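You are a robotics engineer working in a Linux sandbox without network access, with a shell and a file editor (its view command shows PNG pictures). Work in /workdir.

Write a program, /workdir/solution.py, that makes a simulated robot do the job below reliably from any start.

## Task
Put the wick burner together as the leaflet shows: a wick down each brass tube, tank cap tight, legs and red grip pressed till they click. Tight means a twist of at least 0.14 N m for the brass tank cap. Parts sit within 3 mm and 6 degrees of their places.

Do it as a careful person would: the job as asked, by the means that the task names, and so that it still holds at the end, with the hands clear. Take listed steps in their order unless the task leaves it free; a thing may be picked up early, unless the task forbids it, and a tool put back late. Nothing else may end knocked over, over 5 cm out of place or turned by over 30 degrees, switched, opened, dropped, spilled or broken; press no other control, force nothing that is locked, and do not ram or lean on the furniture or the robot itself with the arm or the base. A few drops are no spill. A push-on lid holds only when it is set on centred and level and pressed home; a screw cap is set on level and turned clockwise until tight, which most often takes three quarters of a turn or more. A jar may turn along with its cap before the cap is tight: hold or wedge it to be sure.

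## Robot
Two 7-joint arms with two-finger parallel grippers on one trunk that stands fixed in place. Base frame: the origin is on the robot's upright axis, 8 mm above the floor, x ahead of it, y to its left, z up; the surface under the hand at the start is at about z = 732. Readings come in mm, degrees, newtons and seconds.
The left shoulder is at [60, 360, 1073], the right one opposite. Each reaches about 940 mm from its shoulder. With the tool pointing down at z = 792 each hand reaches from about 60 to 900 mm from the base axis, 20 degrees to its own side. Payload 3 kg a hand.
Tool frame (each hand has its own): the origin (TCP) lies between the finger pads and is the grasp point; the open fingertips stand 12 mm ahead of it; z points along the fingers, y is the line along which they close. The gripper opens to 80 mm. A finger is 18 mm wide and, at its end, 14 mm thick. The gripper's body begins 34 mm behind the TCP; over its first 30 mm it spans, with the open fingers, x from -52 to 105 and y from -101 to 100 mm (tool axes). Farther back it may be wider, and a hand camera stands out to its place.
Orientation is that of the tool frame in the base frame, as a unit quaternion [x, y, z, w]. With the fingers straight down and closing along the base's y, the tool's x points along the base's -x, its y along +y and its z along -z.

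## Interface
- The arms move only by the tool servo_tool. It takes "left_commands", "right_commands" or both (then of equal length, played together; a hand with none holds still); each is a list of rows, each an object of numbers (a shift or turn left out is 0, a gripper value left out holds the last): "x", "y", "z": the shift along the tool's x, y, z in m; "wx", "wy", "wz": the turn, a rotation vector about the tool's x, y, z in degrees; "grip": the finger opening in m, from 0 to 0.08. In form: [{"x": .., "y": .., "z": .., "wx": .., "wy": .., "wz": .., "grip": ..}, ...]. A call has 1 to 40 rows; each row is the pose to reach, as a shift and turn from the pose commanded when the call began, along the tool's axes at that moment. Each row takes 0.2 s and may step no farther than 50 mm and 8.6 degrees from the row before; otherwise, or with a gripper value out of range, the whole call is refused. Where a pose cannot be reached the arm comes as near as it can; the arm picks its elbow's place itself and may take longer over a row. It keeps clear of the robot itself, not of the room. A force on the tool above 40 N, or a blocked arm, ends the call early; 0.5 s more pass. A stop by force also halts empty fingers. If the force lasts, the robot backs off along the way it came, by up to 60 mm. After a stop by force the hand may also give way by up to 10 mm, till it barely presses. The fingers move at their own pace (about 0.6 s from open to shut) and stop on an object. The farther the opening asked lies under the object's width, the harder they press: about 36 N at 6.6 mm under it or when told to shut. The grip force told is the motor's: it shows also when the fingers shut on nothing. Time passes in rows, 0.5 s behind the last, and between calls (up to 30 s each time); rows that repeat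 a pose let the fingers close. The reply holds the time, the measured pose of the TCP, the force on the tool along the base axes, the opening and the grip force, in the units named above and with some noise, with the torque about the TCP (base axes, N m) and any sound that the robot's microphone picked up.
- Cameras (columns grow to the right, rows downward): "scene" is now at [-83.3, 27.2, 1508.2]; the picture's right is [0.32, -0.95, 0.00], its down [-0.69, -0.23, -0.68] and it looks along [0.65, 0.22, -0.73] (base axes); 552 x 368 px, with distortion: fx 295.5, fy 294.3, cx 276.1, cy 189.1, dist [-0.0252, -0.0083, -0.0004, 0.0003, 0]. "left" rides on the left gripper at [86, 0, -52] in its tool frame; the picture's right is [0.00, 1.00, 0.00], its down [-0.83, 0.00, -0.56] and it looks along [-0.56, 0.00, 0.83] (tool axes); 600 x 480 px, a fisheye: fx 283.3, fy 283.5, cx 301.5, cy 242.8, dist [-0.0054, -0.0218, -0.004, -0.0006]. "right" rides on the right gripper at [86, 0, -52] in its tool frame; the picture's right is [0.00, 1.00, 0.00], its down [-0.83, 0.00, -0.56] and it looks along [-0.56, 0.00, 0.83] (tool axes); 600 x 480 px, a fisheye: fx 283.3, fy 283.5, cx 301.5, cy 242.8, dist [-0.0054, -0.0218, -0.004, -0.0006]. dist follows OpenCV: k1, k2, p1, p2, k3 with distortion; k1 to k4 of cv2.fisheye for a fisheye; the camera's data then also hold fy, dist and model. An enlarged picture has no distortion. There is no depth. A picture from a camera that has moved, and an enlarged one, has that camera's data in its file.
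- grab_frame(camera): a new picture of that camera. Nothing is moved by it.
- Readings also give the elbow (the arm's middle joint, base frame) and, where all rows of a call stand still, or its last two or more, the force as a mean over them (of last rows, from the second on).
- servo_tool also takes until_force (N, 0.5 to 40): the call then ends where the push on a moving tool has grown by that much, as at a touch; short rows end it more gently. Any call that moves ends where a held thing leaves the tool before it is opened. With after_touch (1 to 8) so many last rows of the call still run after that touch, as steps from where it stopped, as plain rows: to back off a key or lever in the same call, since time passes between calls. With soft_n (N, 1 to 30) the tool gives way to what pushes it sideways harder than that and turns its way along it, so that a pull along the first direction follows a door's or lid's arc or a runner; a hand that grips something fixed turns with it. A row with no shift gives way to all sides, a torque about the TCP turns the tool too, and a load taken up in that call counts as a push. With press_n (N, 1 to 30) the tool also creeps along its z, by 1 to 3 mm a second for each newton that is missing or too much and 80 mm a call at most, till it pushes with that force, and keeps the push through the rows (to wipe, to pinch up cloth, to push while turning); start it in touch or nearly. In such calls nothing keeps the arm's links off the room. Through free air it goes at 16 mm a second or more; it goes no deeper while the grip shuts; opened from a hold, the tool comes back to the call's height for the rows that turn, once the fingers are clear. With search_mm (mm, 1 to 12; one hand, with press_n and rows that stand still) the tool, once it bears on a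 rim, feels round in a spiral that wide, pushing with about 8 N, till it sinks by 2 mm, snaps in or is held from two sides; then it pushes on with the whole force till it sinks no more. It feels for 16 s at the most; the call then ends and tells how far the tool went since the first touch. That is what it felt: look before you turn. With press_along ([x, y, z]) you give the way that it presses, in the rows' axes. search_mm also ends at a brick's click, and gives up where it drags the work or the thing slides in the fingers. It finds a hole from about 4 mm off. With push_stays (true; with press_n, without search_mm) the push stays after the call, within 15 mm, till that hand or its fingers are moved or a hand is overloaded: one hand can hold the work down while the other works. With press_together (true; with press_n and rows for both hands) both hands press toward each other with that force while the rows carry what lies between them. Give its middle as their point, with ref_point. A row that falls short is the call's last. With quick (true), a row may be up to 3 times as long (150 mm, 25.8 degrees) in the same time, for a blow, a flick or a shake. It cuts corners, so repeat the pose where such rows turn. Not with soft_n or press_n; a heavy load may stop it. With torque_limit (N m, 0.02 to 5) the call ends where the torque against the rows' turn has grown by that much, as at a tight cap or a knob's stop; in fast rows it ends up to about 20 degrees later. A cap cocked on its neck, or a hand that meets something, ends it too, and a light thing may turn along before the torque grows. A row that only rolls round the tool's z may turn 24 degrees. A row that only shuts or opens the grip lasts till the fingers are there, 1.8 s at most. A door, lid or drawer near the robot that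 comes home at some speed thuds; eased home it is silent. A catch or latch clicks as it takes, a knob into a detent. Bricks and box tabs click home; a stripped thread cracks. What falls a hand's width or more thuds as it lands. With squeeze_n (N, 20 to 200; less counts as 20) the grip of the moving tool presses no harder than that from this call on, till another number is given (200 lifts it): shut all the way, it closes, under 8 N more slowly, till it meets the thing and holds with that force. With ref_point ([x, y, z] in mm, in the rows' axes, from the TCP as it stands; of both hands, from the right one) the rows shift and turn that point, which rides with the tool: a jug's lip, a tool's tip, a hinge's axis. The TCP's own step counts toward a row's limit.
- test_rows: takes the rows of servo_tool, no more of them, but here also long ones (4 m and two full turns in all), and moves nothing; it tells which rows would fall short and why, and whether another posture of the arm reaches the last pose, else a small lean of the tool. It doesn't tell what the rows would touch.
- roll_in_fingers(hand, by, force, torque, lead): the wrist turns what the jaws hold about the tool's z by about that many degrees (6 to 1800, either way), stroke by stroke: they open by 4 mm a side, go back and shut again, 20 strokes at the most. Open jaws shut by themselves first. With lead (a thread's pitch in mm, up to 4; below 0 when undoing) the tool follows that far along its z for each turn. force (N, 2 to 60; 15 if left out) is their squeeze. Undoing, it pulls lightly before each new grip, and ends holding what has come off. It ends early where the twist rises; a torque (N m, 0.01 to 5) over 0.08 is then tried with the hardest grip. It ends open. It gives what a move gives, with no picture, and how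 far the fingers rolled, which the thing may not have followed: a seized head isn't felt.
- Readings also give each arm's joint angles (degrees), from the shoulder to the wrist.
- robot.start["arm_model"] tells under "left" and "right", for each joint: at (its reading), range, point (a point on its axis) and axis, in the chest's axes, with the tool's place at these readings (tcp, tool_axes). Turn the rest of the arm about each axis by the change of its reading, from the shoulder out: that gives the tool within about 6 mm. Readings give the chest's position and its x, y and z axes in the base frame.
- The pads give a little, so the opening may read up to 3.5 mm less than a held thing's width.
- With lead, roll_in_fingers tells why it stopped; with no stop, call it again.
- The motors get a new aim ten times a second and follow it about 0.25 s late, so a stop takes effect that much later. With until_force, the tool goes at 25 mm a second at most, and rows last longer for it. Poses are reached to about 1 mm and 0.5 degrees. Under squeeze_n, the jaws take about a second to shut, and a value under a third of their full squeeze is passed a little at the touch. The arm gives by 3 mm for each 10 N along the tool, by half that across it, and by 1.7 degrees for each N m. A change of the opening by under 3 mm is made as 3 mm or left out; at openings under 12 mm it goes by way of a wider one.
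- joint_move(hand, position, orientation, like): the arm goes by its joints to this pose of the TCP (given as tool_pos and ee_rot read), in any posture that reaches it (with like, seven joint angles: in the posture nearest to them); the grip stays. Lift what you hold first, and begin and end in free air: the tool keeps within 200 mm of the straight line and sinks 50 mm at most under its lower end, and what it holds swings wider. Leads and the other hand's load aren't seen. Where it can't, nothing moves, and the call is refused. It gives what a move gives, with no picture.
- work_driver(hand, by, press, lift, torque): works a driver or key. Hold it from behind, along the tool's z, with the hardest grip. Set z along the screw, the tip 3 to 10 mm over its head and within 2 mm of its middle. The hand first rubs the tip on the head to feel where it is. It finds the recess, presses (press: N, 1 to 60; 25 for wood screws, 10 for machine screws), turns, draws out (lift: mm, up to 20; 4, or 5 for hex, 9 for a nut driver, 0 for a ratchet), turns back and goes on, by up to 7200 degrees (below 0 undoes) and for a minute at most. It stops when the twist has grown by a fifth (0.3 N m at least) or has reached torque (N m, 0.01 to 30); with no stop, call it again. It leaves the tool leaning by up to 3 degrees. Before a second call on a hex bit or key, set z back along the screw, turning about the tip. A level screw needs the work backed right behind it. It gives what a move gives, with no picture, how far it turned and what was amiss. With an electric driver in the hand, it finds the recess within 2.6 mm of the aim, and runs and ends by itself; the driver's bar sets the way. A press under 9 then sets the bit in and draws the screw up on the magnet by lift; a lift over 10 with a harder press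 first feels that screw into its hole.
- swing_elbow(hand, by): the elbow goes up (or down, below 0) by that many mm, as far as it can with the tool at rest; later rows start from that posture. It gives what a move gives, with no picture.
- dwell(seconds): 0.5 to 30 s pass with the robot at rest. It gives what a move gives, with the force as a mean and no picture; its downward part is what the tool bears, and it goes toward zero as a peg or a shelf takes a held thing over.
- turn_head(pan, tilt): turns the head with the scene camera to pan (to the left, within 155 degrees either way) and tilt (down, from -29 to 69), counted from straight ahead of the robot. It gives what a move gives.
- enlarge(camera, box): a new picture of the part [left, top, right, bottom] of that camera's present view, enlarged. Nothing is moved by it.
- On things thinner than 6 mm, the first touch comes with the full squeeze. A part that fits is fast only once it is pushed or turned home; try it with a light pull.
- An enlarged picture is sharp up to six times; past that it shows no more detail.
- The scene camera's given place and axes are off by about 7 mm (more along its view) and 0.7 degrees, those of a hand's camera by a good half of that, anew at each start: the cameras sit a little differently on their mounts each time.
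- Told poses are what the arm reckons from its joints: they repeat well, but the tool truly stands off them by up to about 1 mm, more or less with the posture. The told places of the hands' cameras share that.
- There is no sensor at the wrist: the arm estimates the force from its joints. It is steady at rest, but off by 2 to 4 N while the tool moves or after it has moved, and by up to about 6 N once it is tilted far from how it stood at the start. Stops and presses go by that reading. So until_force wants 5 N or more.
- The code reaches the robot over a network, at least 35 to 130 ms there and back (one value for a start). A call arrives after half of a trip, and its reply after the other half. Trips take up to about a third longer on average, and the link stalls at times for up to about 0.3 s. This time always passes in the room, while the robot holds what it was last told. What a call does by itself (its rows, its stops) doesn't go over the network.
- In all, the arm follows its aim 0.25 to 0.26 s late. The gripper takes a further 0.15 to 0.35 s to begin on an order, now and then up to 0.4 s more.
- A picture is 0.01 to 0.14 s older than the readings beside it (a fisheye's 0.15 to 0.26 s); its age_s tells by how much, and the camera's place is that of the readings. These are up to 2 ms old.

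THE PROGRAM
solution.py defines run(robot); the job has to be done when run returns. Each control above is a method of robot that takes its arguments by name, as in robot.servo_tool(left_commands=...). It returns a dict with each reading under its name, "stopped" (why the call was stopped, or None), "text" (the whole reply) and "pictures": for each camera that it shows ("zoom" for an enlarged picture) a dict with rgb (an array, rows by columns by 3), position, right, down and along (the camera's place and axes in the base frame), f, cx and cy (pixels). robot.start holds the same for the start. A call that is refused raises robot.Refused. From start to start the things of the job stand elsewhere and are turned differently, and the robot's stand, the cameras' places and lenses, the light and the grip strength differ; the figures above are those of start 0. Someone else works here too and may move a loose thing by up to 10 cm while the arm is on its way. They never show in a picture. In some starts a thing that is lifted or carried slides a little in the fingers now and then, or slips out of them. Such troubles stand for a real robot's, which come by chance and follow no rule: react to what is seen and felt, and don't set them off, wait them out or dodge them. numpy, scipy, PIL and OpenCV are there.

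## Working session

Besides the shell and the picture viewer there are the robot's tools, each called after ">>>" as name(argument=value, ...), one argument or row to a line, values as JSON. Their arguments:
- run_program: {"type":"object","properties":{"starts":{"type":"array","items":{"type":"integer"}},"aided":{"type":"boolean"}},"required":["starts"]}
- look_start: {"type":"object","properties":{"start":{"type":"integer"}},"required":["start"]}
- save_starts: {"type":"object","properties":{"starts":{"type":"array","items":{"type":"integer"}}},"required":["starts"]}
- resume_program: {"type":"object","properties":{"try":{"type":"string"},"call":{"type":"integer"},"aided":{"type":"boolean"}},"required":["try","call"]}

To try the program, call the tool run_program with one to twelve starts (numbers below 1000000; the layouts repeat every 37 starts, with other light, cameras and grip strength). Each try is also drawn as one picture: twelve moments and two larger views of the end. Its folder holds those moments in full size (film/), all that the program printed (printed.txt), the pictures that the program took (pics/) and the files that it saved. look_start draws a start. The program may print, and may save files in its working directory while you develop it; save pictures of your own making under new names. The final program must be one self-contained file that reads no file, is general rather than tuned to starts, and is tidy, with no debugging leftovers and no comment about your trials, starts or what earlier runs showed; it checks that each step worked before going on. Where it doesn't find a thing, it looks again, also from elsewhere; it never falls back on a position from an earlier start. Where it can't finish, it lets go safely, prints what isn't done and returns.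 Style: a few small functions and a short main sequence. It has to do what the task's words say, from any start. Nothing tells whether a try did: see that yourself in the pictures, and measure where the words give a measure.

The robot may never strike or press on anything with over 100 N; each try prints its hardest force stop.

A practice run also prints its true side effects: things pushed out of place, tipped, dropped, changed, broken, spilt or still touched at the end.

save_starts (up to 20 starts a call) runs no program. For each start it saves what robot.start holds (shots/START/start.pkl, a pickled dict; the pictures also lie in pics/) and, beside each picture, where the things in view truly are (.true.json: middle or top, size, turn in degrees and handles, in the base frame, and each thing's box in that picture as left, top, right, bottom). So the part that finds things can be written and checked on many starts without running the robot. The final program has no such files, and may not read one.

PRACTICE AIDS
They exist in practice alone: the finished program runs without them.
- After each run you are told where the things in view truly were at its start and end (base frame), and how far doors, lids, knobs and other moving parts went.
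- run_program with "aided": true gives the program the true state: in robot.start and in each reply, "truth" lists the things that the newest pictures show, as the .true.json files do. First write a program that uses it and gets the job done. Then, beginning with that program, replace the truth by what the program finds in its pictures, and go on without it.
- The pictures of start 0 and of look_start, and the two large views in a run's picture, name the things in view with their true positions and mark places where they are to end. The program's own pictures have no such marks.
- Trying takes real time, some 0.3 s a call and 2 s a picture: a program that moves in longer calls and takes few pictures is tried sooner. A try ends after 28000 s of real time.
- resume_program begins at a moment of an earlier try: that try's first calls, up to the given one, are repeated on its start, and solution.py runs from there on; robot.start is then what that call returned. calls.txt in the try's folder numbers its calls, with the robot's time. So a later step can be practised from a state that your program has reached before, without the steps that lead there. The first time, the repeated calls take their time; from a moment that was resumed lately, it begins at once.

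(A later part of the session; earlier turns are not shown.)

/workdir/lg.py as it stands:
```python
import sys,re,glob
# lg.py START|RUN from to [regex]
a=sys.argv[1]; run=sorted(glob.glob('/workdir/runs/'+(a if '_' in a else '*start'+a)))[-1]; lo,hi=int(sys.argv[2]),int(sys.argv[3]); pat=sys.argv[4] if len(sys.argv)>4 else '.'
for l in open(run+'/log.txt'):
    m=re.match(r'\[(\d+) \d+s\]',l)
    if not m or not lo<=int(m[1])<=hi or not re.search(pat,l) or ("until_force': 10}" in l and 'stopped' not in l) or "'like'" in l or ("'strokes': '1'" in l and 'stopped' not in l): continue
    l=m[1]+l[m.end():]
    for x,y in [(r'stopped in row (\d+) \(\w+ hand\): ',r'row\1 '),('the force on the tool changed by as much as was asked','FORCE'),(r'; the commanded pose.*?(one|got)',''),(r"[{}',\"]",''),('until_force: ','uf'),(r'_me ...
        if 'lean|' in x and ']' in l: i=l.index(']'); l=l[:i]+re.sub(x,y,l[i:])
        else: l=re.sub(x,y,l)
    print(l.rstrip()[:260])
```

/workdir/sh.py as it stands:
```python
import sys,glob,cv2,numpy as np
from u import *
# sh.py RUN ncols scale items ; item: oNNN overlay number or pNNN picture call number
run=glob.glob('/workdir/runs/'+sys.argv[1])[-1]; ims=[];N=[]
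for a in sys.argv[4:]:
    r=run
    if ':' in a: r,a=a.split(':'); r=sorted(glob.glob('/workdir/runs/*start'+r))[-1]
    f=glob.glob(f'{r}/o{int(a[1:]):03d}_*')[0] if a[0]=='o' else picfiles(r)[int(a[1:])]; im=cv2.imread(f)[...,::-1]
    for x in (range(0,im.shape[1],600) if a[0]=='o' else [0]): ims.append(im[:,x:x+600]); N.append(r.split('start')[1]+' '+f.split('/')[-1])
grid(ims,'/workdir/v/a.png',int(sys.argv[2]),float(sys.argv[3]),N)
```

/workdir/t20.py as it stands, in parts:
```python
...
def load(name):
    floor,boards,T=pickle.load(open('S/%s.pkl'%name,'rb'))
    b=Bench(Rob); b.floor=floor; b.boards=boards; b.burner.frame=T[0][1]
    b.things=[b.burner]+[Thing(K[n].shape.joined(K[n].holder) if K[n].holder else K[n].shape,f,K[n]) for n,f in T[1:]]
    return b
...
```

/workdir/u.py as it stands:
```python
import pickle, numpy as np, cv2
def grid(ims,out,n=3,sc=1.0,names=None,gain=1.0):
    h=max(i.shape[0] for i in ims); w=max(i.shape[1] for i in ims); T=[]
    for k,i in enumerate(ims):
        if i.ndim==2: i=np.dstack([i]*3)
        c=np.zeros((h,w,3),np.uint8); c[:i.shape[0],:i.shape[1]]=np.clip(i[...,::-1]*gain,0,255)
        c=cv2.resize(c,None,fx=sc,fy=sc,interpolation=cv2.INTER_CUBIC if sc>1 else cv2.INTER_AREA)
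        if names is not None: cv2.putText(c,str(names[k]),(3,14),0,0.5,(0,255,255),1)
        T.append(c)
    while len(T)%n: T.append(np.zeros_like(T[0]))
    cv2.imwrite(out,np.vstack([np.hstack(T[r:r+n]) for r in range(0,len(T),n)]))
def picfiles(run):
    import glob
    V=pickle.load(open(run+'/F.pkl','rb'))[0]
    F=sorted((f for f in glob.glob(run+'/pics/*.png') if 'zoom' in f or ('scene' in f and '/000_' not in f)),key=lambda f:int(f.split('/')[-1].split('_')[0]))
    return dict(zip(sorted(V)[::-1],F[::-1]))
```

>>> run_program(
  starts=[112,114,115,116,118,119,121,126,127,131,134,136],
)

```text
start 112: the program ran to its end; ended at 1292 s after 618 calls; force stops 0; side effects: none; picture: runs/023_start112/film.png
truly, at the start (base frame, mm): wick burner tank middle [691.0, -229.0, 791.0], turned -89.0 degrees; cotton wick middle [551.0, 186.0, 782.0], turned 1.0 degrees; cotton wick middle [581.0, 187.0, 782.0], turned 1.0 degrees; cotton wick middle [611.0, 187.0, 782.0], turned 1.0 degrees; cotton wick middle [641.0, 188.0, 782.0], turned 1.0 degrees; cotton wick middle [671.0, 188.0, 782.0], turned 1.0 degrees; cotton wick middle [701.0, 189.0, 782.0], turned 1.0 degrees; cotton wick middle [731.0, 189.0, 782.0], turned 1.0 degrees; cotton wick middle [761.0, 190.0, 782.0], turned 1.0 degrees; small pierced sleeve middle [578.0, -562.0, 789.0], turned 83.0 degrees; large pierced sleeve middle [716.0, -453.0, 789.0], turned -179.0 degrees; burner jacket middle [717.0, -603.0, 801.0], turned -179.0 degrees; flame spreader middle [592.0, -470.0, 771.0], turned -179.0 degrees; pan ring middle [659.0, 22.0, 769.0], turned -179.0 degrees; burner leg middle [565.0, -661.0, 835.0], turned -179.0 degrees; burner leg middle [615.0, -660.0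, 835.0], turned -179.0 degrees
truly, at the end (base frame, mm): wick burner tank middle [691.0, -230.0, 791.0], turned -89.0 degrees; cotton wick middle [731.0, -245.0, 820.0], turned -56.0 degrees; cotton wick middle [708.0, -268.0, 820.0], turned -24.0 degrees; cotton wick middle [731.0, -213.0, 820.0], turned -25.0 degrees; cotton wick middle [676.0, -269.0, 820.0], turned -25.0 degrees; cotton wick middle [652.0, -247.0, 820.0], turned -48.0 degrees; cotton wick middle [708.0, -190.0, 820.0], turned -16.0 degrees; cotton wick middle [674.0, -190.0, 820.0], turned -39.0 degrees; cotton wick middle [652.0, -214.0, 820.0], turned -41.0 degrees; small pierced sleeve middle [692.0, -229.0, 859.0], turned 134.0 degrees; large pierced sleeve middle [692.0, -230.0, 859.0], turned -157.0 degrees; burner jacket middle [692.0, -230.0, 871.0], turned -156.0 degrees; flame spreader middle [693.0, -229.0, 898.0], turned -157.0 degrees; pan ring middle [687.0, -237.0, 935.0], turned 151.0 degrees; burner leg middle [791.0, -227.0, 866.0], turned -95.0 degrees; burner leg middle [643.0, -317.0, 866.0], turned -115.0 degrees
The burner is assembled.

start 114: the program ran to its end; ended at 1341 s after 607 calls; force stops 0; side effects: none; picture: runs/023_start114/film.png
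truly, at the start (base frame, mm): wick burner tank middle [721.0, -9.0, 794.0], turned -94.0 degrees; cotton wick middle [560.0, 410.0, 785.0], turned 3.0 degrees; cotton wick middle [590.0, 411.0, 785.0], turned 3.0 degrees; cotton wick middle [620.0, 413.0, 785.0], turned 3.0 degrees; cotton wick middle [650.0, 414.0, 785.0], turned 3.0 degrees; cotton wick middle [680.0, 415.0, 785.0], turned 3.0 degrees; cotton wick middle [710.0, 417.0, 785.0], turned 3.0 degrees; cotton wick middle [740.0, 418.0, 785.0], turned 3.0 degrees; cotton wick middle [770.0, 419.0, 785.0], turned 3.0 degrees; small pierced sleeve middle [628.0, -320.0, 792.0], turned -177.0 degrees; large pierced sleeve middle [743.0, -225.0, 792.0], turned -177.0 degrees; burner jacket middle [748.0, -375.0, 804.0], turned -177.0 degrees; flame spreader middle [619.0, -245.0, 773.0], turned -177.0 degrees; pan ring middle [664.0, 277.0, 772.0], turned 1.0 degrees; burner leg middle [598.0, -436.0, 837.0], turned -177.0 degrees; burner leg middle [648.0, -434.0, 837.0], turned -177.0 degrees
truly, at the end (base frame, mm): wick burner tank middle [721.0, -9.0, 794.0], turned -94.0 degrees; cotton wick middle [681.0, -23.0, 823.0], turned -30.0 degrees; cotton wick middle [761.0, 5.0, 823.0], turned 0.0 degrees; cotton wick middle [703.0, -47.0, 823.0], turned -51.0 degrees; cotton wick middle [740.0, 29.0, 823.0], turned -25.0 degrees; cotton wick middle [708.0, 32.0, 823.0], turned -28.0 degrees; cotton wick middle [760.0, -28.0, 823.0], turned -52.0 degrees; cotton wick middle [735.0, -50.0, 823.0], turned -51.0 degrees; cotton wick middle [683.0, 10.0, 823.0], turned -34.0 degrees; small pierced sleeve middle [721.0, -9.0, 862.0], turned -111.0 degrees; large pierced sleeve middle [721.0, -9.0,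 862.0], turned -153.0 degrees; burner jacket middle [721.0, -11.0, 874.0], turned -125.0 degrees; flame spreader middle [722.0, -9.0, 900.0], turned -132.0 degrees; pan ring middle [717.0, -1.0, 938.0], turned 26.0 degrees; burner leg middle [821.0, -15.0, 868.0], turned -90.0 degrees; burner leg middle [666.0, -92.0, 868.0], turned -143.0 degrees
The burner is assembled.

start 115: the program ran to its end; ended at 1556 s after 693 calls; force stops 0; side effects: none; picture: runs/023_start115/film.png
truly, at the start (base frame, mm): wick burner tank middle [704.0, 22.0, 778.0], turned -93.0 degrees; cotton wick middle [572.0, 447.0, 769.0], turned 0.0 degrees; cotton wick middle [602.0, 447.0, 769.0], turned 0.0 degrees; cotton wick middle [632.0, 447.0, 769.0], turned 0.0 degrees; cotton wick middle [662.0, 447.0, 769.0], turned 0.0 degrees; cotton wick middle [692.0, 447.0, 769.0], turned 0.0 degrees; cotton wick middle [722.0, 447.0, 769.0], turned 0.0 degrees; cotton wick middle [752.0, 447.0, 769.0], turned 0.0 degrees; cotton wick middle [782.0, 448.0, 769.0], turned 0.0 degrees; small pierced sleeve middle [610.0, -285.0, 776.0], turned -180.0 degrees; large pierced sleeve middle [730.0, -195.0, 776.0], turned -180.0 degrees; burner jacket middle [728.0, -345.0, 788.0], turned -180.0 degrees; flame spreader middle [605.0, -210.0, 758.0], turned -180.0 degrees; pan ring middle [733.0, 295.0, 756.0], turned 177.0 degrees; burner leg middle [575.0, -400.0, 822.0], turned -180.0 degrees; burner leg middle [625.0, -400.0, 822.0], turned -180.0 degrees
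truly, at the end (base frame, mm): wick burner tank middle [705.0, 21.0, 778.0], turned -93.0 degrees; cotton wick middle [744.0, 3.0, 807.0], turned -20.0 degrees; cotton wick middle [686.0, -18.0, 807.0], turned -24.0 degrees; cotton wick middle [723.0, 60.0, 807.0], turned -26.0 degrees; cotton wick middle [718.0, -20.0, 807.0], turned -47.0 degrees; cotton wick middle [745.0, 35.0, 807.0], turned -31.0 degrees; cotton wick middle [666.0, 40.0, 807.0], turned -22.0 degrees; cotton wick middle [664.0, 7.0, 807.0], turned -41.0 degrees; cotton wick middle [691.0, 62.0, 807.0], turned -32.0 degrees; small pierced sleeve middle [704.0, 21.0, 846.0], turned -109.0 degrees; large pierced sleeve middle [704.0, 21.0, 846.0], turned -144.0 degrees; burner jacket middle [704.0, 21.0, 858.0], turned -132.0 degrees; flame spreader middle [705.0, 22.0, 885.0], turned -134.0 degrees; pan ring middle [700.0, 14.0, 922.0], turned 147.0 degrees; burner leg middle [660.0, 111.0, 853.0], turned -154.0 degrees; burner leg middle [650.0, -62.0, 853.0], turned -142.0 degrees
199 the wick does not come away
329 the tank cap is not where it should be
487 the large sleeve is not where it should be
The burner is assembled.

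start 116: the program ran to its end; ended at 1377 s after 632 calls; force stops 0; side effects: none; picture: runs/023_start116/film.png
truly, at the start (base frame, mm): wick burner tank middle [689.0, -131.0, 789.0], turned -77.0 degrees; cotton wick middle [502.0, 274.0, 780.0], turned 11.0 degrees; cotton wick middle [532.0, 280.0, 780.0], turned 11.0 degrees; cotton wick middle [561.0, 286.0, 780.0], turned 11.0 degrees; cotton wick middle [590.0, 292.0, 780.0], turned 11.0 degrees; cotton wick middle [620.0, 297.0, 780.0], turned 11.0 degrees; cotton wick middle [649.0, 303.0, 780.0], turned 11.0 degrees; cotton wick middle [679.0, 309.0, 780.0], turned 11.0 degrees; cotton wick middle [708.0, 314.0, 780.0], turned 11.0 degrees; small pierced sleeve middle [650.0, -452.0, 787.0], turned -6.0 degrees; large pierced sleeve middle [776.0, -327.0, 787.0], turned -169.0 degrees; burner jacket middle [802.0, -474.0, 799.0], turned -169.0 degrees; flame spreader middle [656.0, -365.0, 768.0], turned -169.0 degrees; pan ring middle [578.0, 169.0, 767.0], turned 100.0 degrees; burner leg middle [663.0, -557.0, 832.0], turned -169.0 degrees; burner leg middle [712.0, -548.0, 832.0], turned -169.0 degrees
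truly, at the end (base frame, mm): wick burner tank middle [689.0, -132.0, 789.0], turned -78.0 degrees; cotton wick middle [713.0, -167.0, 818.0], turned -29.0 degrees; cotton wick middle [731.0, -139.0, 818.0], turned -17.0 degrees; cotton wick middle [646.0, -124.0, 818.0], turned -16.0 degrees; cotton wick middle [664.0, -97.0, 818.0], turned -16.0 degrees; cotton wick middle [654.0, -156.0, 818.0], turned -2.0 degrees; cotton wick middle [681.0, -174.0, 818.0], turned -17.0 degrees; cotton wick middle [724.0, -107.0, 818.0], turned -30.0 degrees; cotton wick middle [696.0, -89.0, 818.0], turned -30.0 degrees; small pierced sleeve middle [689.0, -132.0, 857.0], turned 61.0 degrees; large pierced sleeve middle [690.0, -132.0, 857.0], turned -127.0 degrees; burner jacket middle [689.0, -131.0, 869.0], turned -165.0 degrees; flame spreader middle [690.0, -131.0, 895.0], turned -157.0 degrees; pan ring middle [686.0, -141.0, 933.0], turned 162.0 degrees; burner leg middle [787.0, -111.0, 864.0], turned -84.0 degrees; burner leg middle [658.0, -227.0, 864.0], turned -105.0 degrees
385 the small sleeve is not where it should be
The burner is assembled.

start 118: the program ran to its end; ended at 1291 s after 623 calls; force stops 0; side effects: none; picture: runs/023_start118/film.png
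truly, at the start (base frame, mm): wick burner tank middle [645.0, -5.0, 794.0], turned -93.0 degrees; cotton wick middle [602.0, 432.0, 785.0], turned -5.0 degrees; cotton wick middle [632.0, 430.0, 785.0], turned -5.0 degrees; cotton wick middle [662.0, 427.0, 785.0], turned -5.0 degrees; cotton wick middle [692.0, 424.0, 785.0], turned -5.0 degrees; cotton wick middle [722.0, 422.0, 785.0], turned -5.0 degrees; cotton wick middle [752.0, 419.0, 785.0], turned -5.0 degrees; cotton wick middle [782.0, 417.0, 785.0], turned -5.0 degrees; cotton wick middle [812.0, 414.0, 785.0], turned -5.0 degrees; small pierced sleeve middle [493.0, -337.0, 788.0], turned -112.0 degrees; large pierced sleeve middle [701.0, -221.0, 792.0], turned 175.0 degrees; burner jacket middle [715.0, -386.0, 804.0], turned 8.0 degrees; flame spreader middle [575.0, -225.0, 773.0], turned 175.0 degrees; pan ring middle [708.0, 243.0, 772.0], turned -89.0 degrees; burner leg middle [529.0, -411.0, 837.0], turned 175.0 degrees; burner leg middle [578.0, -416.0, 837.0], turned 175.0 degrees
truly, at the end (base frame, mm): wick burner tank middle [646.0, -5.0, 794.0], turned -93.0 degrees; cotton wick middle [628.0, -43.0, 823.0], turned -49.0 degrees; cotton wick middle [660.0, -45.0, 823.0], turned -41.0 degrees; cotton wick middle [685.0, -24.0, 823.0], turned -48.0 degrees; cotton wick middle [686.0, 8.0, 823.0], turned -49.0 degrees; cotton wick middle [665.0, 33.0, 823.0], turned -39.0 degrees; cotton wick middle [605.0, -19.0, 823.0], turned -40.0 degrees; cotton wick middle [632.0, 35.0, 823.0], turned -39.0 degrees; cotton wick middle [607.0, 13.0, 823.0], turned -45.0 degrees; small pierced sleeve middle [646.0, -5.0, 862.0], turned -85.0 degrees; large pierced sleeve middle [646.0, -5.0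, 862.0], turned 170.0 degrees; burner jacket middle [646.0, -5.0, 874.0], turned 43.0 degrees; flame spreader middle [646.0, -4.0, 900.0], turned -169.0 degrees; pan ring middle [655.0, -7.0, 938.0], turned -93.0 degrees; burner leg middle [746.0, -11.0, 868.0], turned -127.0 degrees; burner leg middle [591.0, -89.0, 868.0], turned -138.0 degrees
The burner is assembled.

start 119: the program ran to its end; ended at 1294 s after 627 calls; force stops 0; side effects: none; picture: runs/023_start119/film.png
truly, at the start (base frame, mm): wick burner tank middle [665.0, -311.0, 778.0], turned -91.0 degrees; cotton wick middle [595.0, 123.0, 769.0], turned -6.0 degrees; cotton wick middle [625.0, 120.0, 769.0], turned -6.0 degrees; cotton wick middle [655.0, 117.0, 769.0], turned -6.0 degrees; cotton wick middle [685.0, 114.0, 769.0], turned -6.0 degrees; cotton wick middle [714.0, 111.0, 769.0], turned -6.0 degrees; cotton wick middle [744.0, 108.0, 769.0], turned -6.0 degrees; cotton wick middle [774.0, 105.0, 769.0], turned -6.0 degrees; cotton wick middle [804.0, 101.0, 769.0], turned -6.0 degrees; small pierced sleeve middle [556.0, -609.0, 776.0], turned 174.0 degrees; large pierced sleeve middle [684.0, -532.0, 776.0], turned 174.0 degrees; burner jacket middle [683.0, -699.0, 788.0], turned 169.0 degrees; flame spreader middle [559.0, -534.0, 758.0], turned 174.0 degrees; pan ring middle [683.0, -53.0, 756.0], turned 174.0 degrees; burner leg middle [509.0, -720.0, 822.0], turned 174.0 degrees; burner leg middle [559.0, -725.0, 822.0], turned 174.0 degrees
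truly, at the end (base frame, mm): wick burner tank middle [664.0, -314.0, 778.0], turned -93.0 degrees; cotton wick middle [645.0, -352.0, 807.0], turned -46.0 degrees; cotton wick middle [624.0, -328.0, 807.0], turned -46.0 degrees; cotton wick middle [702.0, -332.0, 807.0], turned -56.0 degrees; cotton wick middle [678.0, -354.0, 807.0], turned -39.0 degrees; cotton wick middle [704.0, -299.0, 807.0], turned -36.0 degrees; cotton wick middle [682.0, -276.0, 807.0], turned -49.0 degrees; cotton wick middle [626.0, -295.0, 807.0], turned -16.0 degrees; cotton wick middle [650.0, -273.0, 807.0], turned -18.0 degrees; small pierced sleeve middle [664.0, -314.0, 846.0], turned -119.0 degrees; large pierced sleeve middle [664.0, -313.0, 846.0], turned -151.0 degrees; burner jacket middle [665.0, -313.0, 858.0], turned -166.0 degrees; flame spreader middle [665.0, -313.0, 885.0], turned -159.0 degrees; pan ring middle [659.0, -321.0, 922.0], turned 147.0 degrees; burner leg middle [764.0, -319.0, 853.0], turned -99.0 degrees; burner leg middle [609.0, -397.0, 853.0], turned -119.0 degrees
The burner is assembled.

start 121: the program ran to its end; ended at 1270 s after 604 calls; force stops 0; side effects: none; picture: runs/023_start121/film.png
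truly, at the start (base frame, mm): wick burner tank middle [729.0, -301.0, 777.0], turned -92.0 degrees; cotton wick middle [573.0, 119.0, 768.0], turned -1.0 degrees; cotton wick middle [603.0, 119.0, 768.0], turned -1.0 degrees; cotton wick middle [633.0, 119.0, 768.0], turned -1.0 degrees; cotton wick middle [663.0, 118.0, 768.0], turned -1.0 degrees; cotton wick middle [693.0, 118.0, 768.0], turned -1.0 degrees; cotton wick middle [723.0, 118.0, 768.0], turned -1.0 degrees; cotton wick middle [753.0, 117.0, 768.0], turned -1.0 degrees; cotton wick middle [783.0, 117.0, 768.0], turned -1.0 degrees; small pierced sleeve middle [600.0, -613.0, 775.0], turned 179.0 degrees; large pierced sleeve middle [721.0, -524.0, 775.0], turned 179.0 degrees; burner jacket middle [717.0, -674.0, 787.0], turned 179.0 degrees; flame spreader middle [596.0, -538.0, 757.0], turned 179.0 degrees; pan ring middle [676.0, -48.0, 755.0], turned 179.0 degrees; burner leg middle [564.0, -728.0, 821.0], turned 179.0 degrees; burner leg middle [614.0, -728.0, 821.0], turned 179.0 degrees
truly, at the end (base frame, mm): wick burner tank middle [730.0, -302.0, 777.0], turned -93.0 degrees; cotton wick middle [770.0, -288.0, 806.0], turned -29.0 degrees; cotton wick middle [768.0, -321.0, 806.0], turned -30.0 degrees; cotton wick middle [748.0, -263.0, 806.0], turned -28.0 degrees; cotton wick middle [689.0, -316.0, 806.0], turned -25.0 degrees; cotton wick middle [691.0, -283.0, 806.0], turned -39.0 degrees; cotton wick middle [715.0, -262.0, 806.0], turned -26.0 degrees; cotton wick middle [745.0, -343.0, 806.0], turned -29.0 degrees; cotton wick middle [711.0, -341.0, 806.0], turned -34.0 degrees; small pierced sleeve middle [730.0, -302.0, 845.0], turned -113.0 degrees; large pierced sleeve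 middle [731.0, -303.0, 845.0], turned 165.0 degrees; burner jacket middle [731.0, -303.0, 857.0], turned -161.0 degrees; flame spreader middle [732.0, -302.0, 884.0], turned 176.0 degrees; pan ring middle [740.0, -303.0, 921.0], turned -93.0 degrees; burner leg middle [685.0, -213.0, 852.0], turned -174.0 degrees; burner leg middle [676.0, -386.0, 852.0], turned -120.0 degrees
The burner is assembled.

start 126: the program ran to its end; ended at 1446 s after 661 calls; force stops 0; side effects: none; picture: runs/023_start126/film.png
truly, at the start (base frame, mm): wick burner tank middle [621.0, -225.0, 790.0], turned -174.0 degrees; cotton wick middle [539.0, 200.0, 781.0], turned 3.0 degrees; cotton wick middle [569.0, 201.0, 781.0], turned 3.0 degrees; cotton wick middle [599.0, 203.0, 781.0], turned 3.0 degrees; cotton wick middle [629.0, 204.0, 781.0], turned 3.0 degrees; cotton wick middle [659.0, 205.0, 781.0], turned 3.0 degrees; cotton wick middle [689.0, 207.0, 781.0], turned 3.0 degrees; cotton wick middle [719.0, 208.0, 781.0], turned 3.0 degrees; cotton wick middle [749.0, 209.0, 781.0], turned 3.0 degrees; small pierced sleeve middle [533.0, -586.0, 784.0], turned -74.0 degrees; large pierced sleeve middle [723.0, -434.0, 788.0], turned -177.0 degrees; burner jacket middle [728.0, -584.0, 800.0], turned -177.0 degrees; flame spreader middle [599.0, -455.0, 769.0], turned -177.0 degrees; pan ring middle [628.0, 54.0, 768.0], turned -14.0 degrees; burner leg middle [577.0, -646.0, 833.0], turned -177.0 degrees; burner leg middle [627.0, -644.0, 833.0], turned -177.0 degrees
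truly, at the end (base frame, mm): wick burner tank middle [620.0, -225.0, 790.0], turned -174.0 degrees; cotton wick middle [640.0, -263.0, 819.0], turned -44.0 degrees; cotton wick middle [661.0, -236.0, 819.0], turned -40.0 degrees; cotton wick middle [608.0, -265.0, 819.0], turned -29.0 degrees; cotton wick middle [658.0, -204.0, 819.0], turned -20.0 degrees; cotton wick middle [583.0, -244.0, 819.0], turned -46.0 degrees; cotton wick middle [633.0, -183.0, 819.0], turned -35.0 degrees; cotton wick middle [580.0, -212.0, 819.0], turned -34.0 degrees; cotton wick middle [601.0, -187.0, 819.0], turned 28.0 degrees; small pierced sleeve middle [620.0, -225.0, 858.0], turned -60.0 degrees; large pierced sleeve middle [621.0, -224.0, 858.0], turned -163.0 degrees; burner jacket middle [621.0, -224.0, 870.0], turned -149.0 degrees; flame spreader middle [621.0, -224.0, 896.0], turned -151.0 degrees; pan ring middle [629.0, -220.0, 934.0], turned -54.0 degrees; burner leg middle [702.0, -166.0, 865.0], turned -160.0 degrees; burner leg middle [529.0, -183.0, 865.0], turned -141.0 degrees
495 the jacket is not where it should be
The burner is assembled.

start 127: the program ran to its end; ended at 1335 s after 623 calls; force stops 0; side effects: none; picture: runs/023_start127/film.png
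truly, at the start (base frame, mm): wick burner tank middle [679.0, -206.0, 793.0], turned -92.0 degrees; cotton wick middle [579.0, 224.0, 784.0], turned -3.0 degrees; cotton wick middle [609.0, 222.0, 784.0], turned -3.0 degrees; cotton wick middle [639.0, 220.0, 784.0], turned -3.0 degrees; cotton wick middle [669.0, 219.0, 784.0], turned -3.0 degrees; cotton wick middle [699.0, 217.0, 784.0], turned -3.0 degrees; cotton wick middle [729.0, 216.0, 784.0], turned -3.0 degrees; cotton wick middle [759.0, 214.0, 784.0], turned -3.0 degrees; cotton wick middle [789.0, 212.0, 784.0], turned -3.0 degrees; small pierced sleeve middle [574.0, -509.0, 791.0], turned 177.0 degrees; large pierced sleeve middle [699.0, -426.0, 791.0], turned 177.0 degrees; burner jacket middle [689.0, -575.0, 803.0], turned 177.0 degrees; flame spreader middle [573.0, -434.0, 772.0], turned 177.0 degrees; pan ring middle [734.0, 30.0, 771.0], turned 86.0 degrees; burner leg middle [533.0, -622.0, 836.0], turned 177.0 degrees; burner leg middle [583.0, -625.0, 836.0], turned 177.0 degrees
truly, at the end (base frame, mm): wick burner tank middle [680.0, -205.0, 793.0], turned -92.0 degrees; cotton wick middle [720.0, -223.0, 822.0], turned -46.0 degrees; cotton wick middle [695.0, -245.0, 822.0], turned -47.0 degrees; cotton wick middle [721.0, -191.0, 822.0], turned -46.0 degrees; cotton wick middle [663.0, -244.0, 822.0], turned -54.0 degrees; cotton wick middle [698.0, -166.0, 822.0], turned -52.0 degrees; cotton wick middle [640.0, -220.0, 822.0], turned -14.0 degrees; cotton wick middle [665.0, -165.0, 822.0], turned -38.0 degrees; cotton wick middle [642.0, -187.0, 822.0], turned -39.0 degrees; small pierced sleeve middle [680.0, -205.0, 861.0], turned -126.0 degrees; large pierced sleeve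 middle [682.0, -205.0, 861.0], turned -128.0 degrees; burner jacket middle [681.0, -205.0, 873.0], turned -156.0 degrees; flame spreader middle [681.0, -205.0, 899.0], turned -155.0 degrees; pan ring middle [675.0, -196.0, 937.0], turned 28.0 degrees; burner leg middle [780.0, -209.0, 867.0], turned -104.0 degrees; burner leg middle [627.0, -290.0, 867.0], turned -125.0 degrees
The burner is assembled.

start 131: the program ran to its end; ended at 1335 s after 610 calls; force stops 0; side effects: none; picture: runs/023_start131/film.png
truly, at the start (base frame, mm): wick burner tank middle [711.0, -115.0, 782.0], turned -87.0 degrees; cotton wick middle [553.0, 282.0, 773.0], turned 8.0 degrees; cotton wick middle [583.0, 286.0, 773.0], turned 8.0 degrees; cotton wick middle [613.0, 290.0, 773.0], turned 8.0 degrees; cotton wick middle [642.0, 294.0, 773.0], turned 8.0 degrees; cotton wick middle [672.0, 298.0, 773.0], turned 8.0 degrees; cotton wick middle [702.0, 302.0, 773.0], turned 8.0 degrees; cotton wick middle [732.0, 306.0, 773.0], turned 8.0 degrees; cotton wick middle [761.0, 310.0, 773.0], turned 8.0 degrees; small pierced sleeve middle [649.0, -435.0, 780.0], turned -175.0 degrees; large pierced sleeve middle [760.0, -334.0, 780.0], turned -175.0 degrees; burner jacket middle [772.0, -484.0, 792.0], turned -175.0 degrees; flame spreader middle [637.0, -361.0, 761.0], turned -175.0 degrees; pan ring middle [703.0, 143.0, 760.0], turned 85.0 degrees; burner leg middle [625.0, -553.0, 825.0], turned -175.0 degrees; burner leg middle [674.0, -548.0, 825.0], turned -175.0 degrees
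truly, at the end (base frame, mm): wick burner tank middle [712.0, -116.0, 782.0], turned -88.0 degrees; cotton wick middle [752.0, -130.0, 811.0], turned -16.0 degrees; cotton wick middle [729.0, -155.0, 811.0], turned -28.0 degrees; cotton wick middle [694.0, -77.0, 811.0], turned -1.0 degrees; cotton wick middle [727.0, -75.0, 811.0], turned -6.0 degrees; cotton wick middle [696.0, -155.0, 811.0], turned -21.0 degrees; cotton wick middle [750.0, -98.0, 811.0], turned -1.0 degrees; cotton wick middle [673.0, -134.0, 811.0], turned -35.0 degrees; cotton wick middle [672.0, -101.0, 811.0], turned -33.0 degrees; small pierced sleeve middle [711.0, -116.0, 850.0], turned -93.0 degrees; large pierced sleeve middle [712.0, -115.0, 850.0], turned -163.0 degrees; burner jacket middle [712.0, -116.0, 862.0], turned -149.0 degrees; flame spreader middle [712.0, -115.0, 888.0], turned -133.0 degrees; pan ring middle [706.0, -108.0, 926.0], turned 32.0 degrees; burner leg middle [812.0, -112.0, 857.0], turned -101.0 degrees; burner leg middle [665.0, -204.0, 857.0], turned -122.0 degrees
The burner is assembled.

start 134: the program ran to its end; ended at 1322 s after 608 calls; force stops 0; side effects: none; picture: runs/023_start134/film.png
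truly, at the start (base frame, mm): wick burner tank middle [745.0, -36.0, 783.0], turned -83.0 degrees; cotton wick middle [525.0, 348.0, 774.0], turned 9.0 degrees; cotton wick middle [555.0, 352.0, 774.0], turned 9.0 degrees; cotton wick middle [584.0, 357.0, 774.0], turned 9.0 degrees; cotton wick middle [614.0, 362.0, 774.0], turned 9.0 degrees; cotton wick middle [644.0, 367.0, 774.0], turned 9.0 degrees; cotton wick middle [673.0, 371.0, 774.0], turned 9.0 degrees; cotton wick middle [703.0, 376.0, 774.0], turned 9.0 degrees; cotton wick middle [732.0, 381.0, 774.0], turned 9.0 degrees; small pierced sleeve middle [675.0, -370.0, 781.0], turned -171.0 degrees; large pierced sleeve middle [780.0, -262.0, 781.0], turned -171.0 degrees; burner jacket middle [828.0, -418.0, 793.0], turned -11.0 degrees; flame spreader middle [659.0, -296.0, 763.0], turned -171.0 degrees; pan ring middle [655.0, 200.0, 761.0], turned -171.0 degrees; burner leg middle [659.0, -489.0, 827.0], turned -171.0 degrees; burner leg middle [708.0, -481.0, 827.0], turned -171.0 degrees
truly, at the end (base frame, mm): wick burner tank middle [746.0, -35.0, 783.0], turned -83.0 degrees; cotton wick middle [725.0, 2.0, 812.0], turned -26.0 degrees; cotton wick middle [768.0, -72.0, 812.0], turned -71.0 degrees; cotton wick middle [705.0, -24.0, 812.0], turned -27.0 degrees; cotton wick middle [708.0, -57.0, 812.0], turned -47.0 degrees; cotton wick middle [783.0, -14.0, 812.0], turned -4.0 degrees; cotton wick middle [735.0, -77.0, 812.0], turned -26.0 degrees; cotton wick middle [756.0, 6.0, 812.0], turned -12.0 degrees; cotton wick middle [788.0, -46.0, 812.0], turned -1.0 degrees; small pierced sleeve middle [746.0, -36.0, 851.0], turned -104.0 degrees; large pierced sleeve middle [746.0,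 -36.0, 851.0], turned -174.0 degrees; burner jacket middle [746.0, -36.0, 863.0], turned 29.0 degrees; flame spreader middle [747.0, -35.0, 890.0], turned -164.0 degrees; pan ring middle [741.0, -28.0, 927.0], turned 37.0 degrees; burner leg middle [685.0, 44.0, 858.0], turned -124.0 degrees; burner leg middle [708.0, -128.0, 858.0], turned -125.0 degrees
The burner is assembled.

start 136: the program ran to its end; ended at 1375 s after 643 calls; force stops 0; side effects: none; picture: runs/023_start136/film.png
truly, at the start (base frame, mm): wick burner tank middle [711.0, 9.0, 790.0], turned -94.0 degrees; cotton wick middle [574.0, 434.0, 781.0], turned -2.0 degrees; cotton wick middle [604.0, 434.0, 781.0], turned -2.0 degrees; cotton wick middle [634.0, 433.0, 781.0], turned -2.0 degrees; cotton wick middle [664.0, 432.0, 781.0], turned -2.0 degrees; cotton wick middle [694.0, 431.0, 781.0], turned -2.0 degrees; cotton wick middle [724.0, 430.0, 781.0], turned -2.0 degrees; cotton wick middle [754.0, 429.0, 781.0], turned -2.0 degrees; cotton wick middle [784.0, 428.0, 781.0], turned -2.0 degrees; small pierced sleeve middle [586.0, -298.0, 788.0], turned 178.0 degrees; large pierced sleeve middle [709.0, -212.0, 788.0], turned 178.0 degrees; burner jacket middle [702.0, -362.0, 800.0], turned 178.0 degrees; flame spreader middle [583.0, -223.0, 770.0], turned 178.0 degrees; pan ring middle [674.0, 265.0, 768.0], turned 178.0 degrees; burner leg middle [548.0, -412.0, 834.0], turned 178.0 degrees; burner leg middle [597.0, -414.0, 834.0], turned 178.0 degrees
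truly, at the end (base frame, mm): wick burner tank middle [712.0, 7.0, 790.0], turned -94.0 degrees; cotton wick middle [693.0, -31.0, 819.0], turned -52.0 degrees; cotton wick middle [731.0, 45.0, 819.0], turned -34.0 degrees; cotton wick middle [750.0, -12.0, 819.0], turned -47.0 degrees; cotton wick middle [725.0, -33.0, 819.0], turned -46.0 degrees; cotton wick middle [753.0, 21.0, 819.0], turned -47.0 degrees; cotton wick middle [670.0, -6.0, 819.0], turned -44.0 degrees; cotton wick middle [698.0, 48.0, 819.0], turned -33.0 degrees; cotton wick middle [674.0, 27.0, 819.0], turned -10.0 degrees; small pierced sleeve middle [712.0, 8.0, 858.0], turned -117.0 degrees; large pierced sleeve middle [712.0, 7.0, 858.0], turned -159.0 degrees; burner jacket middle [712.0, 8.0, 870.0], turned -126.0 degrees; flame spreader middle [713.0, 8.0, 897.0], turned -137.0 degrees; pan ring middle [707.0, -1.0, 934.0], turned 146.0 degrees; burner leg middle [669.0, 98.0, 865.0], turned -105.0 degrees; burner leg middle [655.0, -75.0, 865.0], turned -145.0 degrees
The burner is assembled.
```

```bash
cd /workdir; python3 lg.py 023_start115 186 222 | cut -c1-160; echo; python3 lg.py 023_start115 324 345 | cut -c1-140; echo;  python3 lg.py 023_start115 483 505 | cut -c1-140; echo; python3 lg.py 023_start116 380 400 | cut -c1-140;  echo; python3 lg.py 023_start126 490 515 | cut -c1-140
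```

```text
191 o046 r8 [0.81] [721.1 447.1 744.4] lean 0.1 d [0.6 -0.7 1.6] rot [0.1 -0.0 -0.]
193 o047 r8 [0.62 0.85] [720.7 446.4 745.0] lean 0.6 d [-0.3 -0.6 0.5] rot [-0.2 0.7 0.]
195 l t409 uf7 [721.7 446.5 789.8] F [-0.7 0.6 1.1] op 16.0 0.0
196 l t411 squeeze_n: 20 [721.9 446.5 788.8] F [-0.5 -0.1 1.3] op 7.3 21.5 [-14.3 43.8 7.5 97.9 -8.2 39.2 7.8]
197 l t413 squeeze_n: 200 [721.9 446.5 788.9] F [-0.5 -0.1 1.1] op 7.3 21.1 [-14.3 43.8 7.5 97.9 -8.2 39.2 7.8]
198 l t415 uf10 [721.2 446.7 811.6] F [-1.0 1.0 0.8] op 0.0 18.2 stopped: row9 the held thing left the tool
199 SETBACK the wick does not come away
204 o048_burner r122 [0.65 0.66] [703.3 22.4 734.0] lean 0.0
209 o049_inspect r3 [0.68 0.63] [721.0 447.0 744.1] lean 0.8
209 plan wick cost 15 hop 4+1 left w7 weak0 tilts [1 0]
213 o050 r3 [0.87] [720.0 447.0 746.0] lean 0.7 d [-0.9 -0.0 1.9] rot [0.0 -0.3 -0.]
215 o051 r3 [0.72 0.93] [721.1 446.6 746.3] lean 1.1 d [1.0 -0.3 0.2] rot [-0.1 -1.2 -0.0]
217 l t459 uf7 [720.6 446.6 789.8] F [-0.6 1.2 0.5] op 15.8 0.2
218 l t461 squeeze_n: 20 [720.6 446.6 789.9] F [-0.7 1.2 0.5] op 6.4 22.7 [-11.5 42.7 4.3 99.8 -5.5 36.4 1.0]
219 l t463 squeeze_n: 200 [720.6 446.6 789.9] F [-0.5 1.2 0.5] op 6.2 22.2 [-11.5 42.8 4.3 99.8 -5.5 36.4 1.0]

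327 o082 r16 [0.89] [634.7 -153.2 744.7] lean 1.3 d [0.1 -1.2 0.4] rot [-0.0 0.0 0.]
329 o083 r16 [0.89 0.20] [634.8 -153.2 745.0] lean 1.3 d [0.0 -0.0 0.3] rot [0. -0. -0.]
329 SETBACK the tank cap is not where it should be
337 o084_burner r122 [0.70 0.65] [703.3 21.8 733.4] lean 0.0
343 o085_inspect r16 [0.87 0.53] [634.6 -152.3 743.7] lean 0.0
343 plan tank cap cost 24 hop 11+3 right w31 weak0 tilts [10 10]

487 o114 r57 [0.16] [724.8 -192.2 742.8] lean 0.0 d [-6.2 0.9 1.2] rot [0. 0. -0.]
487 SETBACK the large sleeve is not where it should be
495 o115_burner r122 [0.66 0.68] [702.7 21.2 733.5] lean 0.0
501 o116_inspect r57 [0.58 0.89] [703.6 -208.1 745.4] lean 0.2
501 plan large sleeve cost 20 hop 4+6 right w3 weak0 tilts [-10 -10]
505 o117 r57 [0.80] [703.2 -207.7 745.1] lean 0.2 d [-0.3 0.3 -0.3] rot [0. -0. 0.]

383 o089 r30 [0.87] [651.3 -452.1 754.7] lean 0.0 d [1. 0.0 -1.6] rot [0. 0. 0.]
385 o090 r30 [0.86 0.16] [651.4 -452.1 754.4] lean 0.0 d [0.1 -0.0 -0.2] rot [0. 0. 0.]
385 SETBACK the small sleeve is not where it should be
390 o091_burner r122 [0.68 0.70] [689. -133.0 744.0] lean 0.0
394 o092_inspect r30 [0.66 0.78] [679.1 -460.6 756.1] lean 0.4
394 plan small sleeve cost 16 hop 6+1 right w59 weak0 tilts [-10 -10]
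398 o093 r30 [0.81] [679.6 -461.3 754.4] lean 0.4 d [0.5 -0.7 -1.7] rot [0. 0. 0.]
400 o094 r30 [0.63 0.81] [680.0 -460.8 755.5] lean 0.4 d [0.4 0.5 1.0] rot [0. 0.0 0.]

493 o116 r68 [0.85] [728.3 -584.8 755.4] lean 0.0 d [-0.3 -0.3 0.7] rot [0. 0. 0.]
495 o117 r68 [0.85 0.10] [728.3 -584.8 755.4] lean 0.0 d [0. 0.0 -0.0] rot [0. 0. 0.]
495 SETBACK the jacket is not where it should be
500 o118_burner r122 [0.63 0.68] [619.9 -224.5 746.9] lean 0.0
504 o119_inspect r68 [0.03 0.08] [728.3 -584.8 755.4] lean 0.0
508 seek jacket 0.81 [697. -524. 755.] 0 1
512 o120_inspect r68 [0.75 0.68] [696.6 -523.5 755.8] lean 0.0
512 plan jacket cost 14 hop 4+0 right w3 weak0 tilts [0 0]
```

View /workdir/runs/023_start115/film.png

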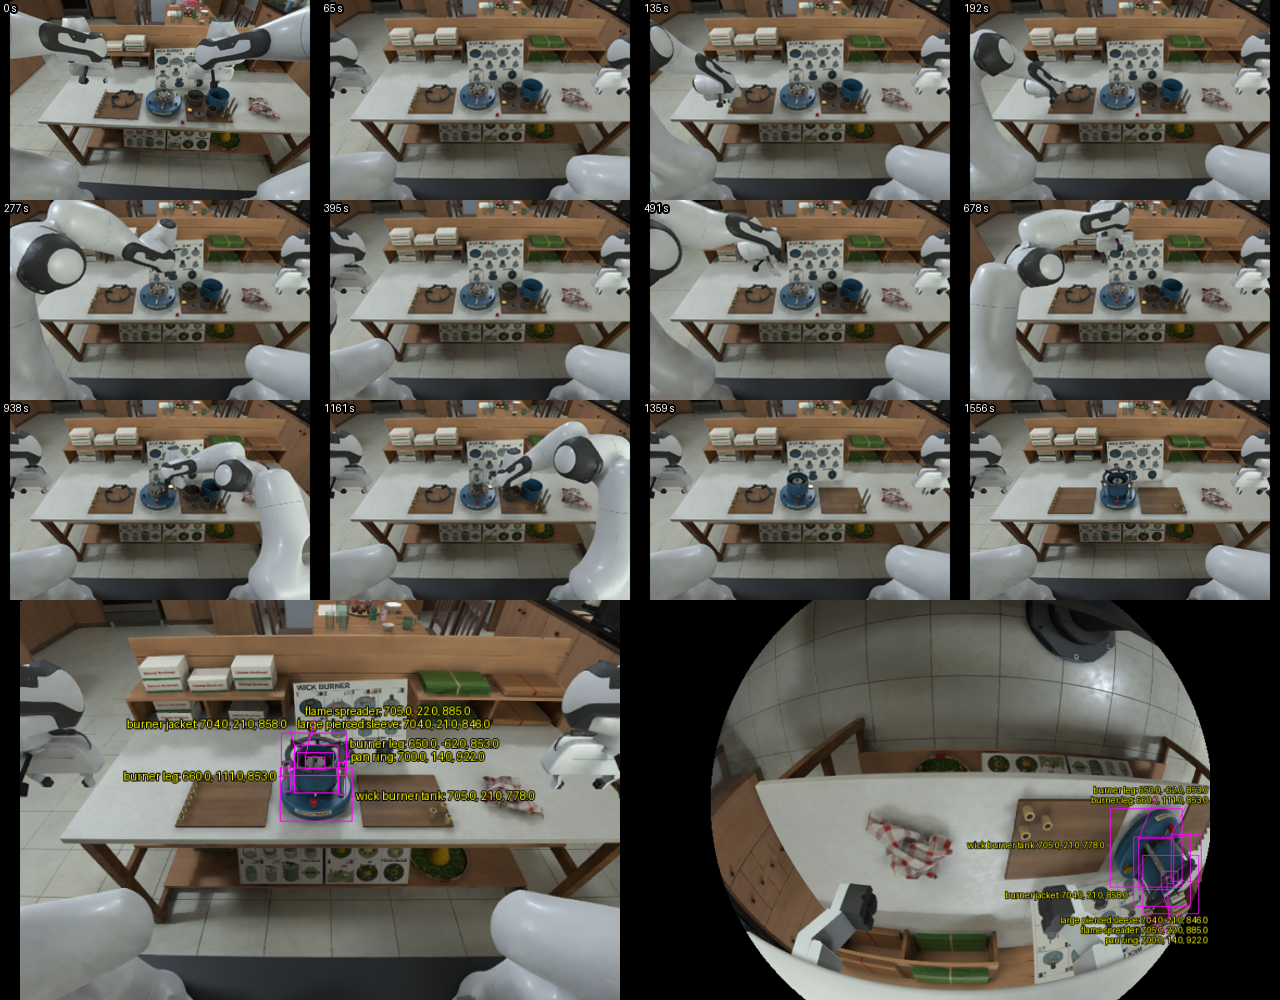

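```bash
cd /workdir && python3 sh.py 023_start115 4 0.55 o83 o85 o47 o49; cat rv.py; grep -n "^\[32[2-9] " runs/023_start115/log.txt | cut -c1-300; python3 - <<'E'
import pickle
for j in pickle.load(open('/workdir/runs/023_start115/J.pkl','rb')):
    if 322<j[0]<331 or 343<j[0]<352: print(j)
E
```

```text
# replay helpers: views and fits of a logged run
import glob,pickle,sys
exec(''.join(open(f).read() for f in sorted(glob.glob('/workdir/src/[a-f]_*.py'))))
from u import picfiles,grid
np.set_printoptions(suppress=True,precision=1,linewidth=200)
def log(*a): pass
def show(*a): pass
class Run:
    def __init__(s,name):
        s.dir=sorted(glob.glob('/workdir/runs/'+(name if '_' in name else '*start'+name)))[-1]
        s.V,s.F=pickle.load(open(s.dir+'/F.pkl','rb')); s.files=picfiles(s.dir)
    def view(s,call):
        p,c,t,o=s.V[call]; v=View(dict(p,rgb=cv2.imread(s.files[call])[...,::-1].copy()),c,t,o)
        if not hasattr(s,'W'):
            J=pickle.load(open(s.dir+'/J.pkl','rb')); s.W={}; best={'left':np.ones(3),'right':np.ones(3)}
            for k in sorted(s.V)[:150]:
                if s.V[k][2] is None: continue
                h=[j[1] for j in J if j[0]<k][-1]; best[h]=max(best[h],np.percentile(cv2.imread(s.files[k])[::4,::4,::-1],85,axis=(0,1))+3,key=min); s.W[k]=best[h]
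        w=s.W.get(call,s.W[max(s.W)]); v.own=v.white
        if min(v.white/w)<.55: v.white=.8*w
        return v
    def fit(s,n):
        fn,calls,prof,frame,before,others=s.F[n-1]
        return [s.view(c) for c in calls],shape_of(prof),frame,before,[(shape_of(p),f) for p,f in others]
def shape_of(prof):
    sh=Shape(*prof)
    for k in LEAFLET:
        if abs(k.shape.radius-sh.radius)<.6 and len(k.shape.profiles)==len(prof): return k.shape
    return sh
def kind_of(shape): return next(k for k in LEAFLET if k.shape is shape)
def overlay(v,shape,frame,others=(),gain=1.3):
    im=np.clip(v.rgb*gain,0,255).astype(np.uint8)
    _,*t=Outline([v],shape,frame,others,500).parts[0]; s=v.distances[(t[1],*v.pixels(t[0]))]<1+.2*t[2]
    for u,k in zip(v.project(t[0]),s): cv2.circle(im,(int(round(u[0])),int(round(u[1]))),2,(0,255,0) if k else (255,0,255),-1)
    return im
222:[323 1003s]    l t657 {'hand': 'left', 'position': [397.89176093227826, 531.91712874723, 1073.4584902929978], 'like': [-27, -30, 0, 148, 0, 62, -27], 'orientation': [1.5211854229025759e-05, 0.999999998762587, 2.3647381404264355e-05, 4.103933315582818e-05]} [397.7, 532.1, 1073.4] F [-1.0, 0.9, 0.
223:[327 1008s] o082_measure r16 ['0.89'] [ 634.78 -153.28  744.72] lean 1.3 d [ 0.17 -1.27  0.48] rot [-0.01  0.01  0.  ]
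224:[328 1013s]    r t668 {'until_force': 10} [634.4, -153.6, 808.5] F [0.3, -0.8, 0.9] op 39.6 0.0 
225:[329 1014s] o083_measure r16 ['0.89', '0.20'] [ 634.81 -153.29  745.09] lean 1.3 d [ 0.03 -0.01  0.37] rot [ 0. -0. -0.]
226:[329 1014s] SETBACK the tank cap is not where it should be
(323, 'left', [397.7, 532.1, 1073.4], [-27.3, -30.0, 0.3, 148.0, 0.0, 62.0, -27.1], 80.0)
(326, 'right', [634.4, -150.1, 933.6], [3.2, 20.3, 19.4, 114.5, -20.9, 45.4, -93.9], 39.6)
(328, 'right', [634.4, -153.6, 808.5], [6.6, 34.0, 13.9, 114.1, -29.7, 33.0, -86.6], 39.6)
(330, 'right', [634.0, -153.3, 933.1], [2.7, 20.1, 19.6, 115.0, -21.7, 45.0, -93.6], 39.6)
(346, 'right', [613.4, -142.6, 1018.6], [11.6, 11.0, 10.3, 112.5, -2.2, 56.7, -10.6], 79.6)
(347, 'right', [634.0, -151.0, 931.5], [6.9, 20.7, 16.0, 113.6, -21.4, 47.1, -83.2], 39.6)
(349, 'right', [633.9, -151.6, 807.7], [9.8, 34.2, 11.4, 112.9, -29.2, 35.1, -76.1], 39.6)
(351, 'right', [634.4, -151.3, 800.0], [10.0, 35.2, 11.2, 112.7, -29.8, 34.4, -76.1], 39.6)
```

View /workdir/v/a.png

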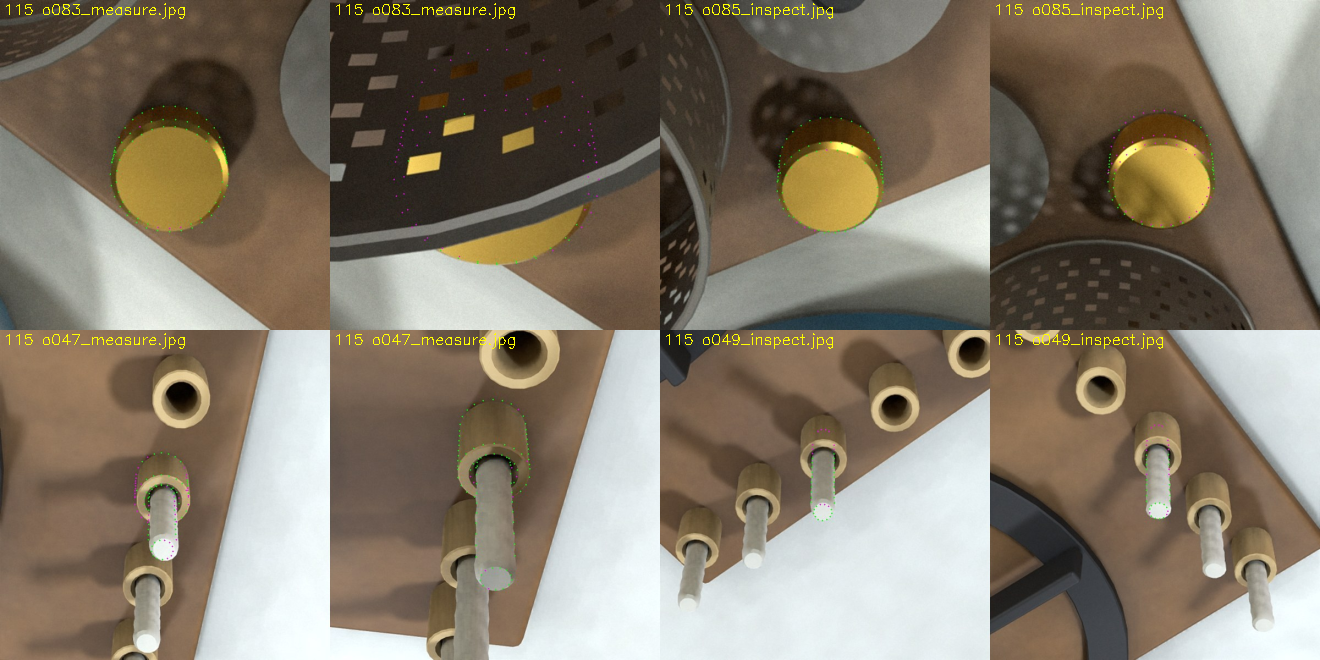

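```bash
cd /workdir && ls runs | head -20; ls runs/001*/pics | head -30; ls v pics | head -60
```

```text
003_start0
004_start7
005_start7
006_start7
007_start7
008_start7
009_start7
010_start7
011_start0
011_start14
011_start19
011_start2
011_start20
011_start29
012_start10
012_start12
012_start17
012_start18
012_start21
012_start22
pics:

v:
a.png
a1.png
a2.png
b.png
m0.png
m1.png
m2.pngls: cannot access 'runs/001*/pics': No such file or directory
```

```bash
cd /workdir && cp -r src old/src023 && cat > solution.py <<'E'
import numpy as np
def run(robot):
    robot.joint_move(hand='right',position=[398,-532,1073],orientation=[0,1,0,0])
    robot.joint_move(hand='left',position=[398,532,1073],orientation=[0,1,0,0])
    robot.turn_head(pan=0,tilt=47)
    robot.enlarge(camera='scene',box=[248,68,362,150])
    robot.enlarge(camera='scene',box=[250,72,320,118])
E
```

```text
(no output)
```

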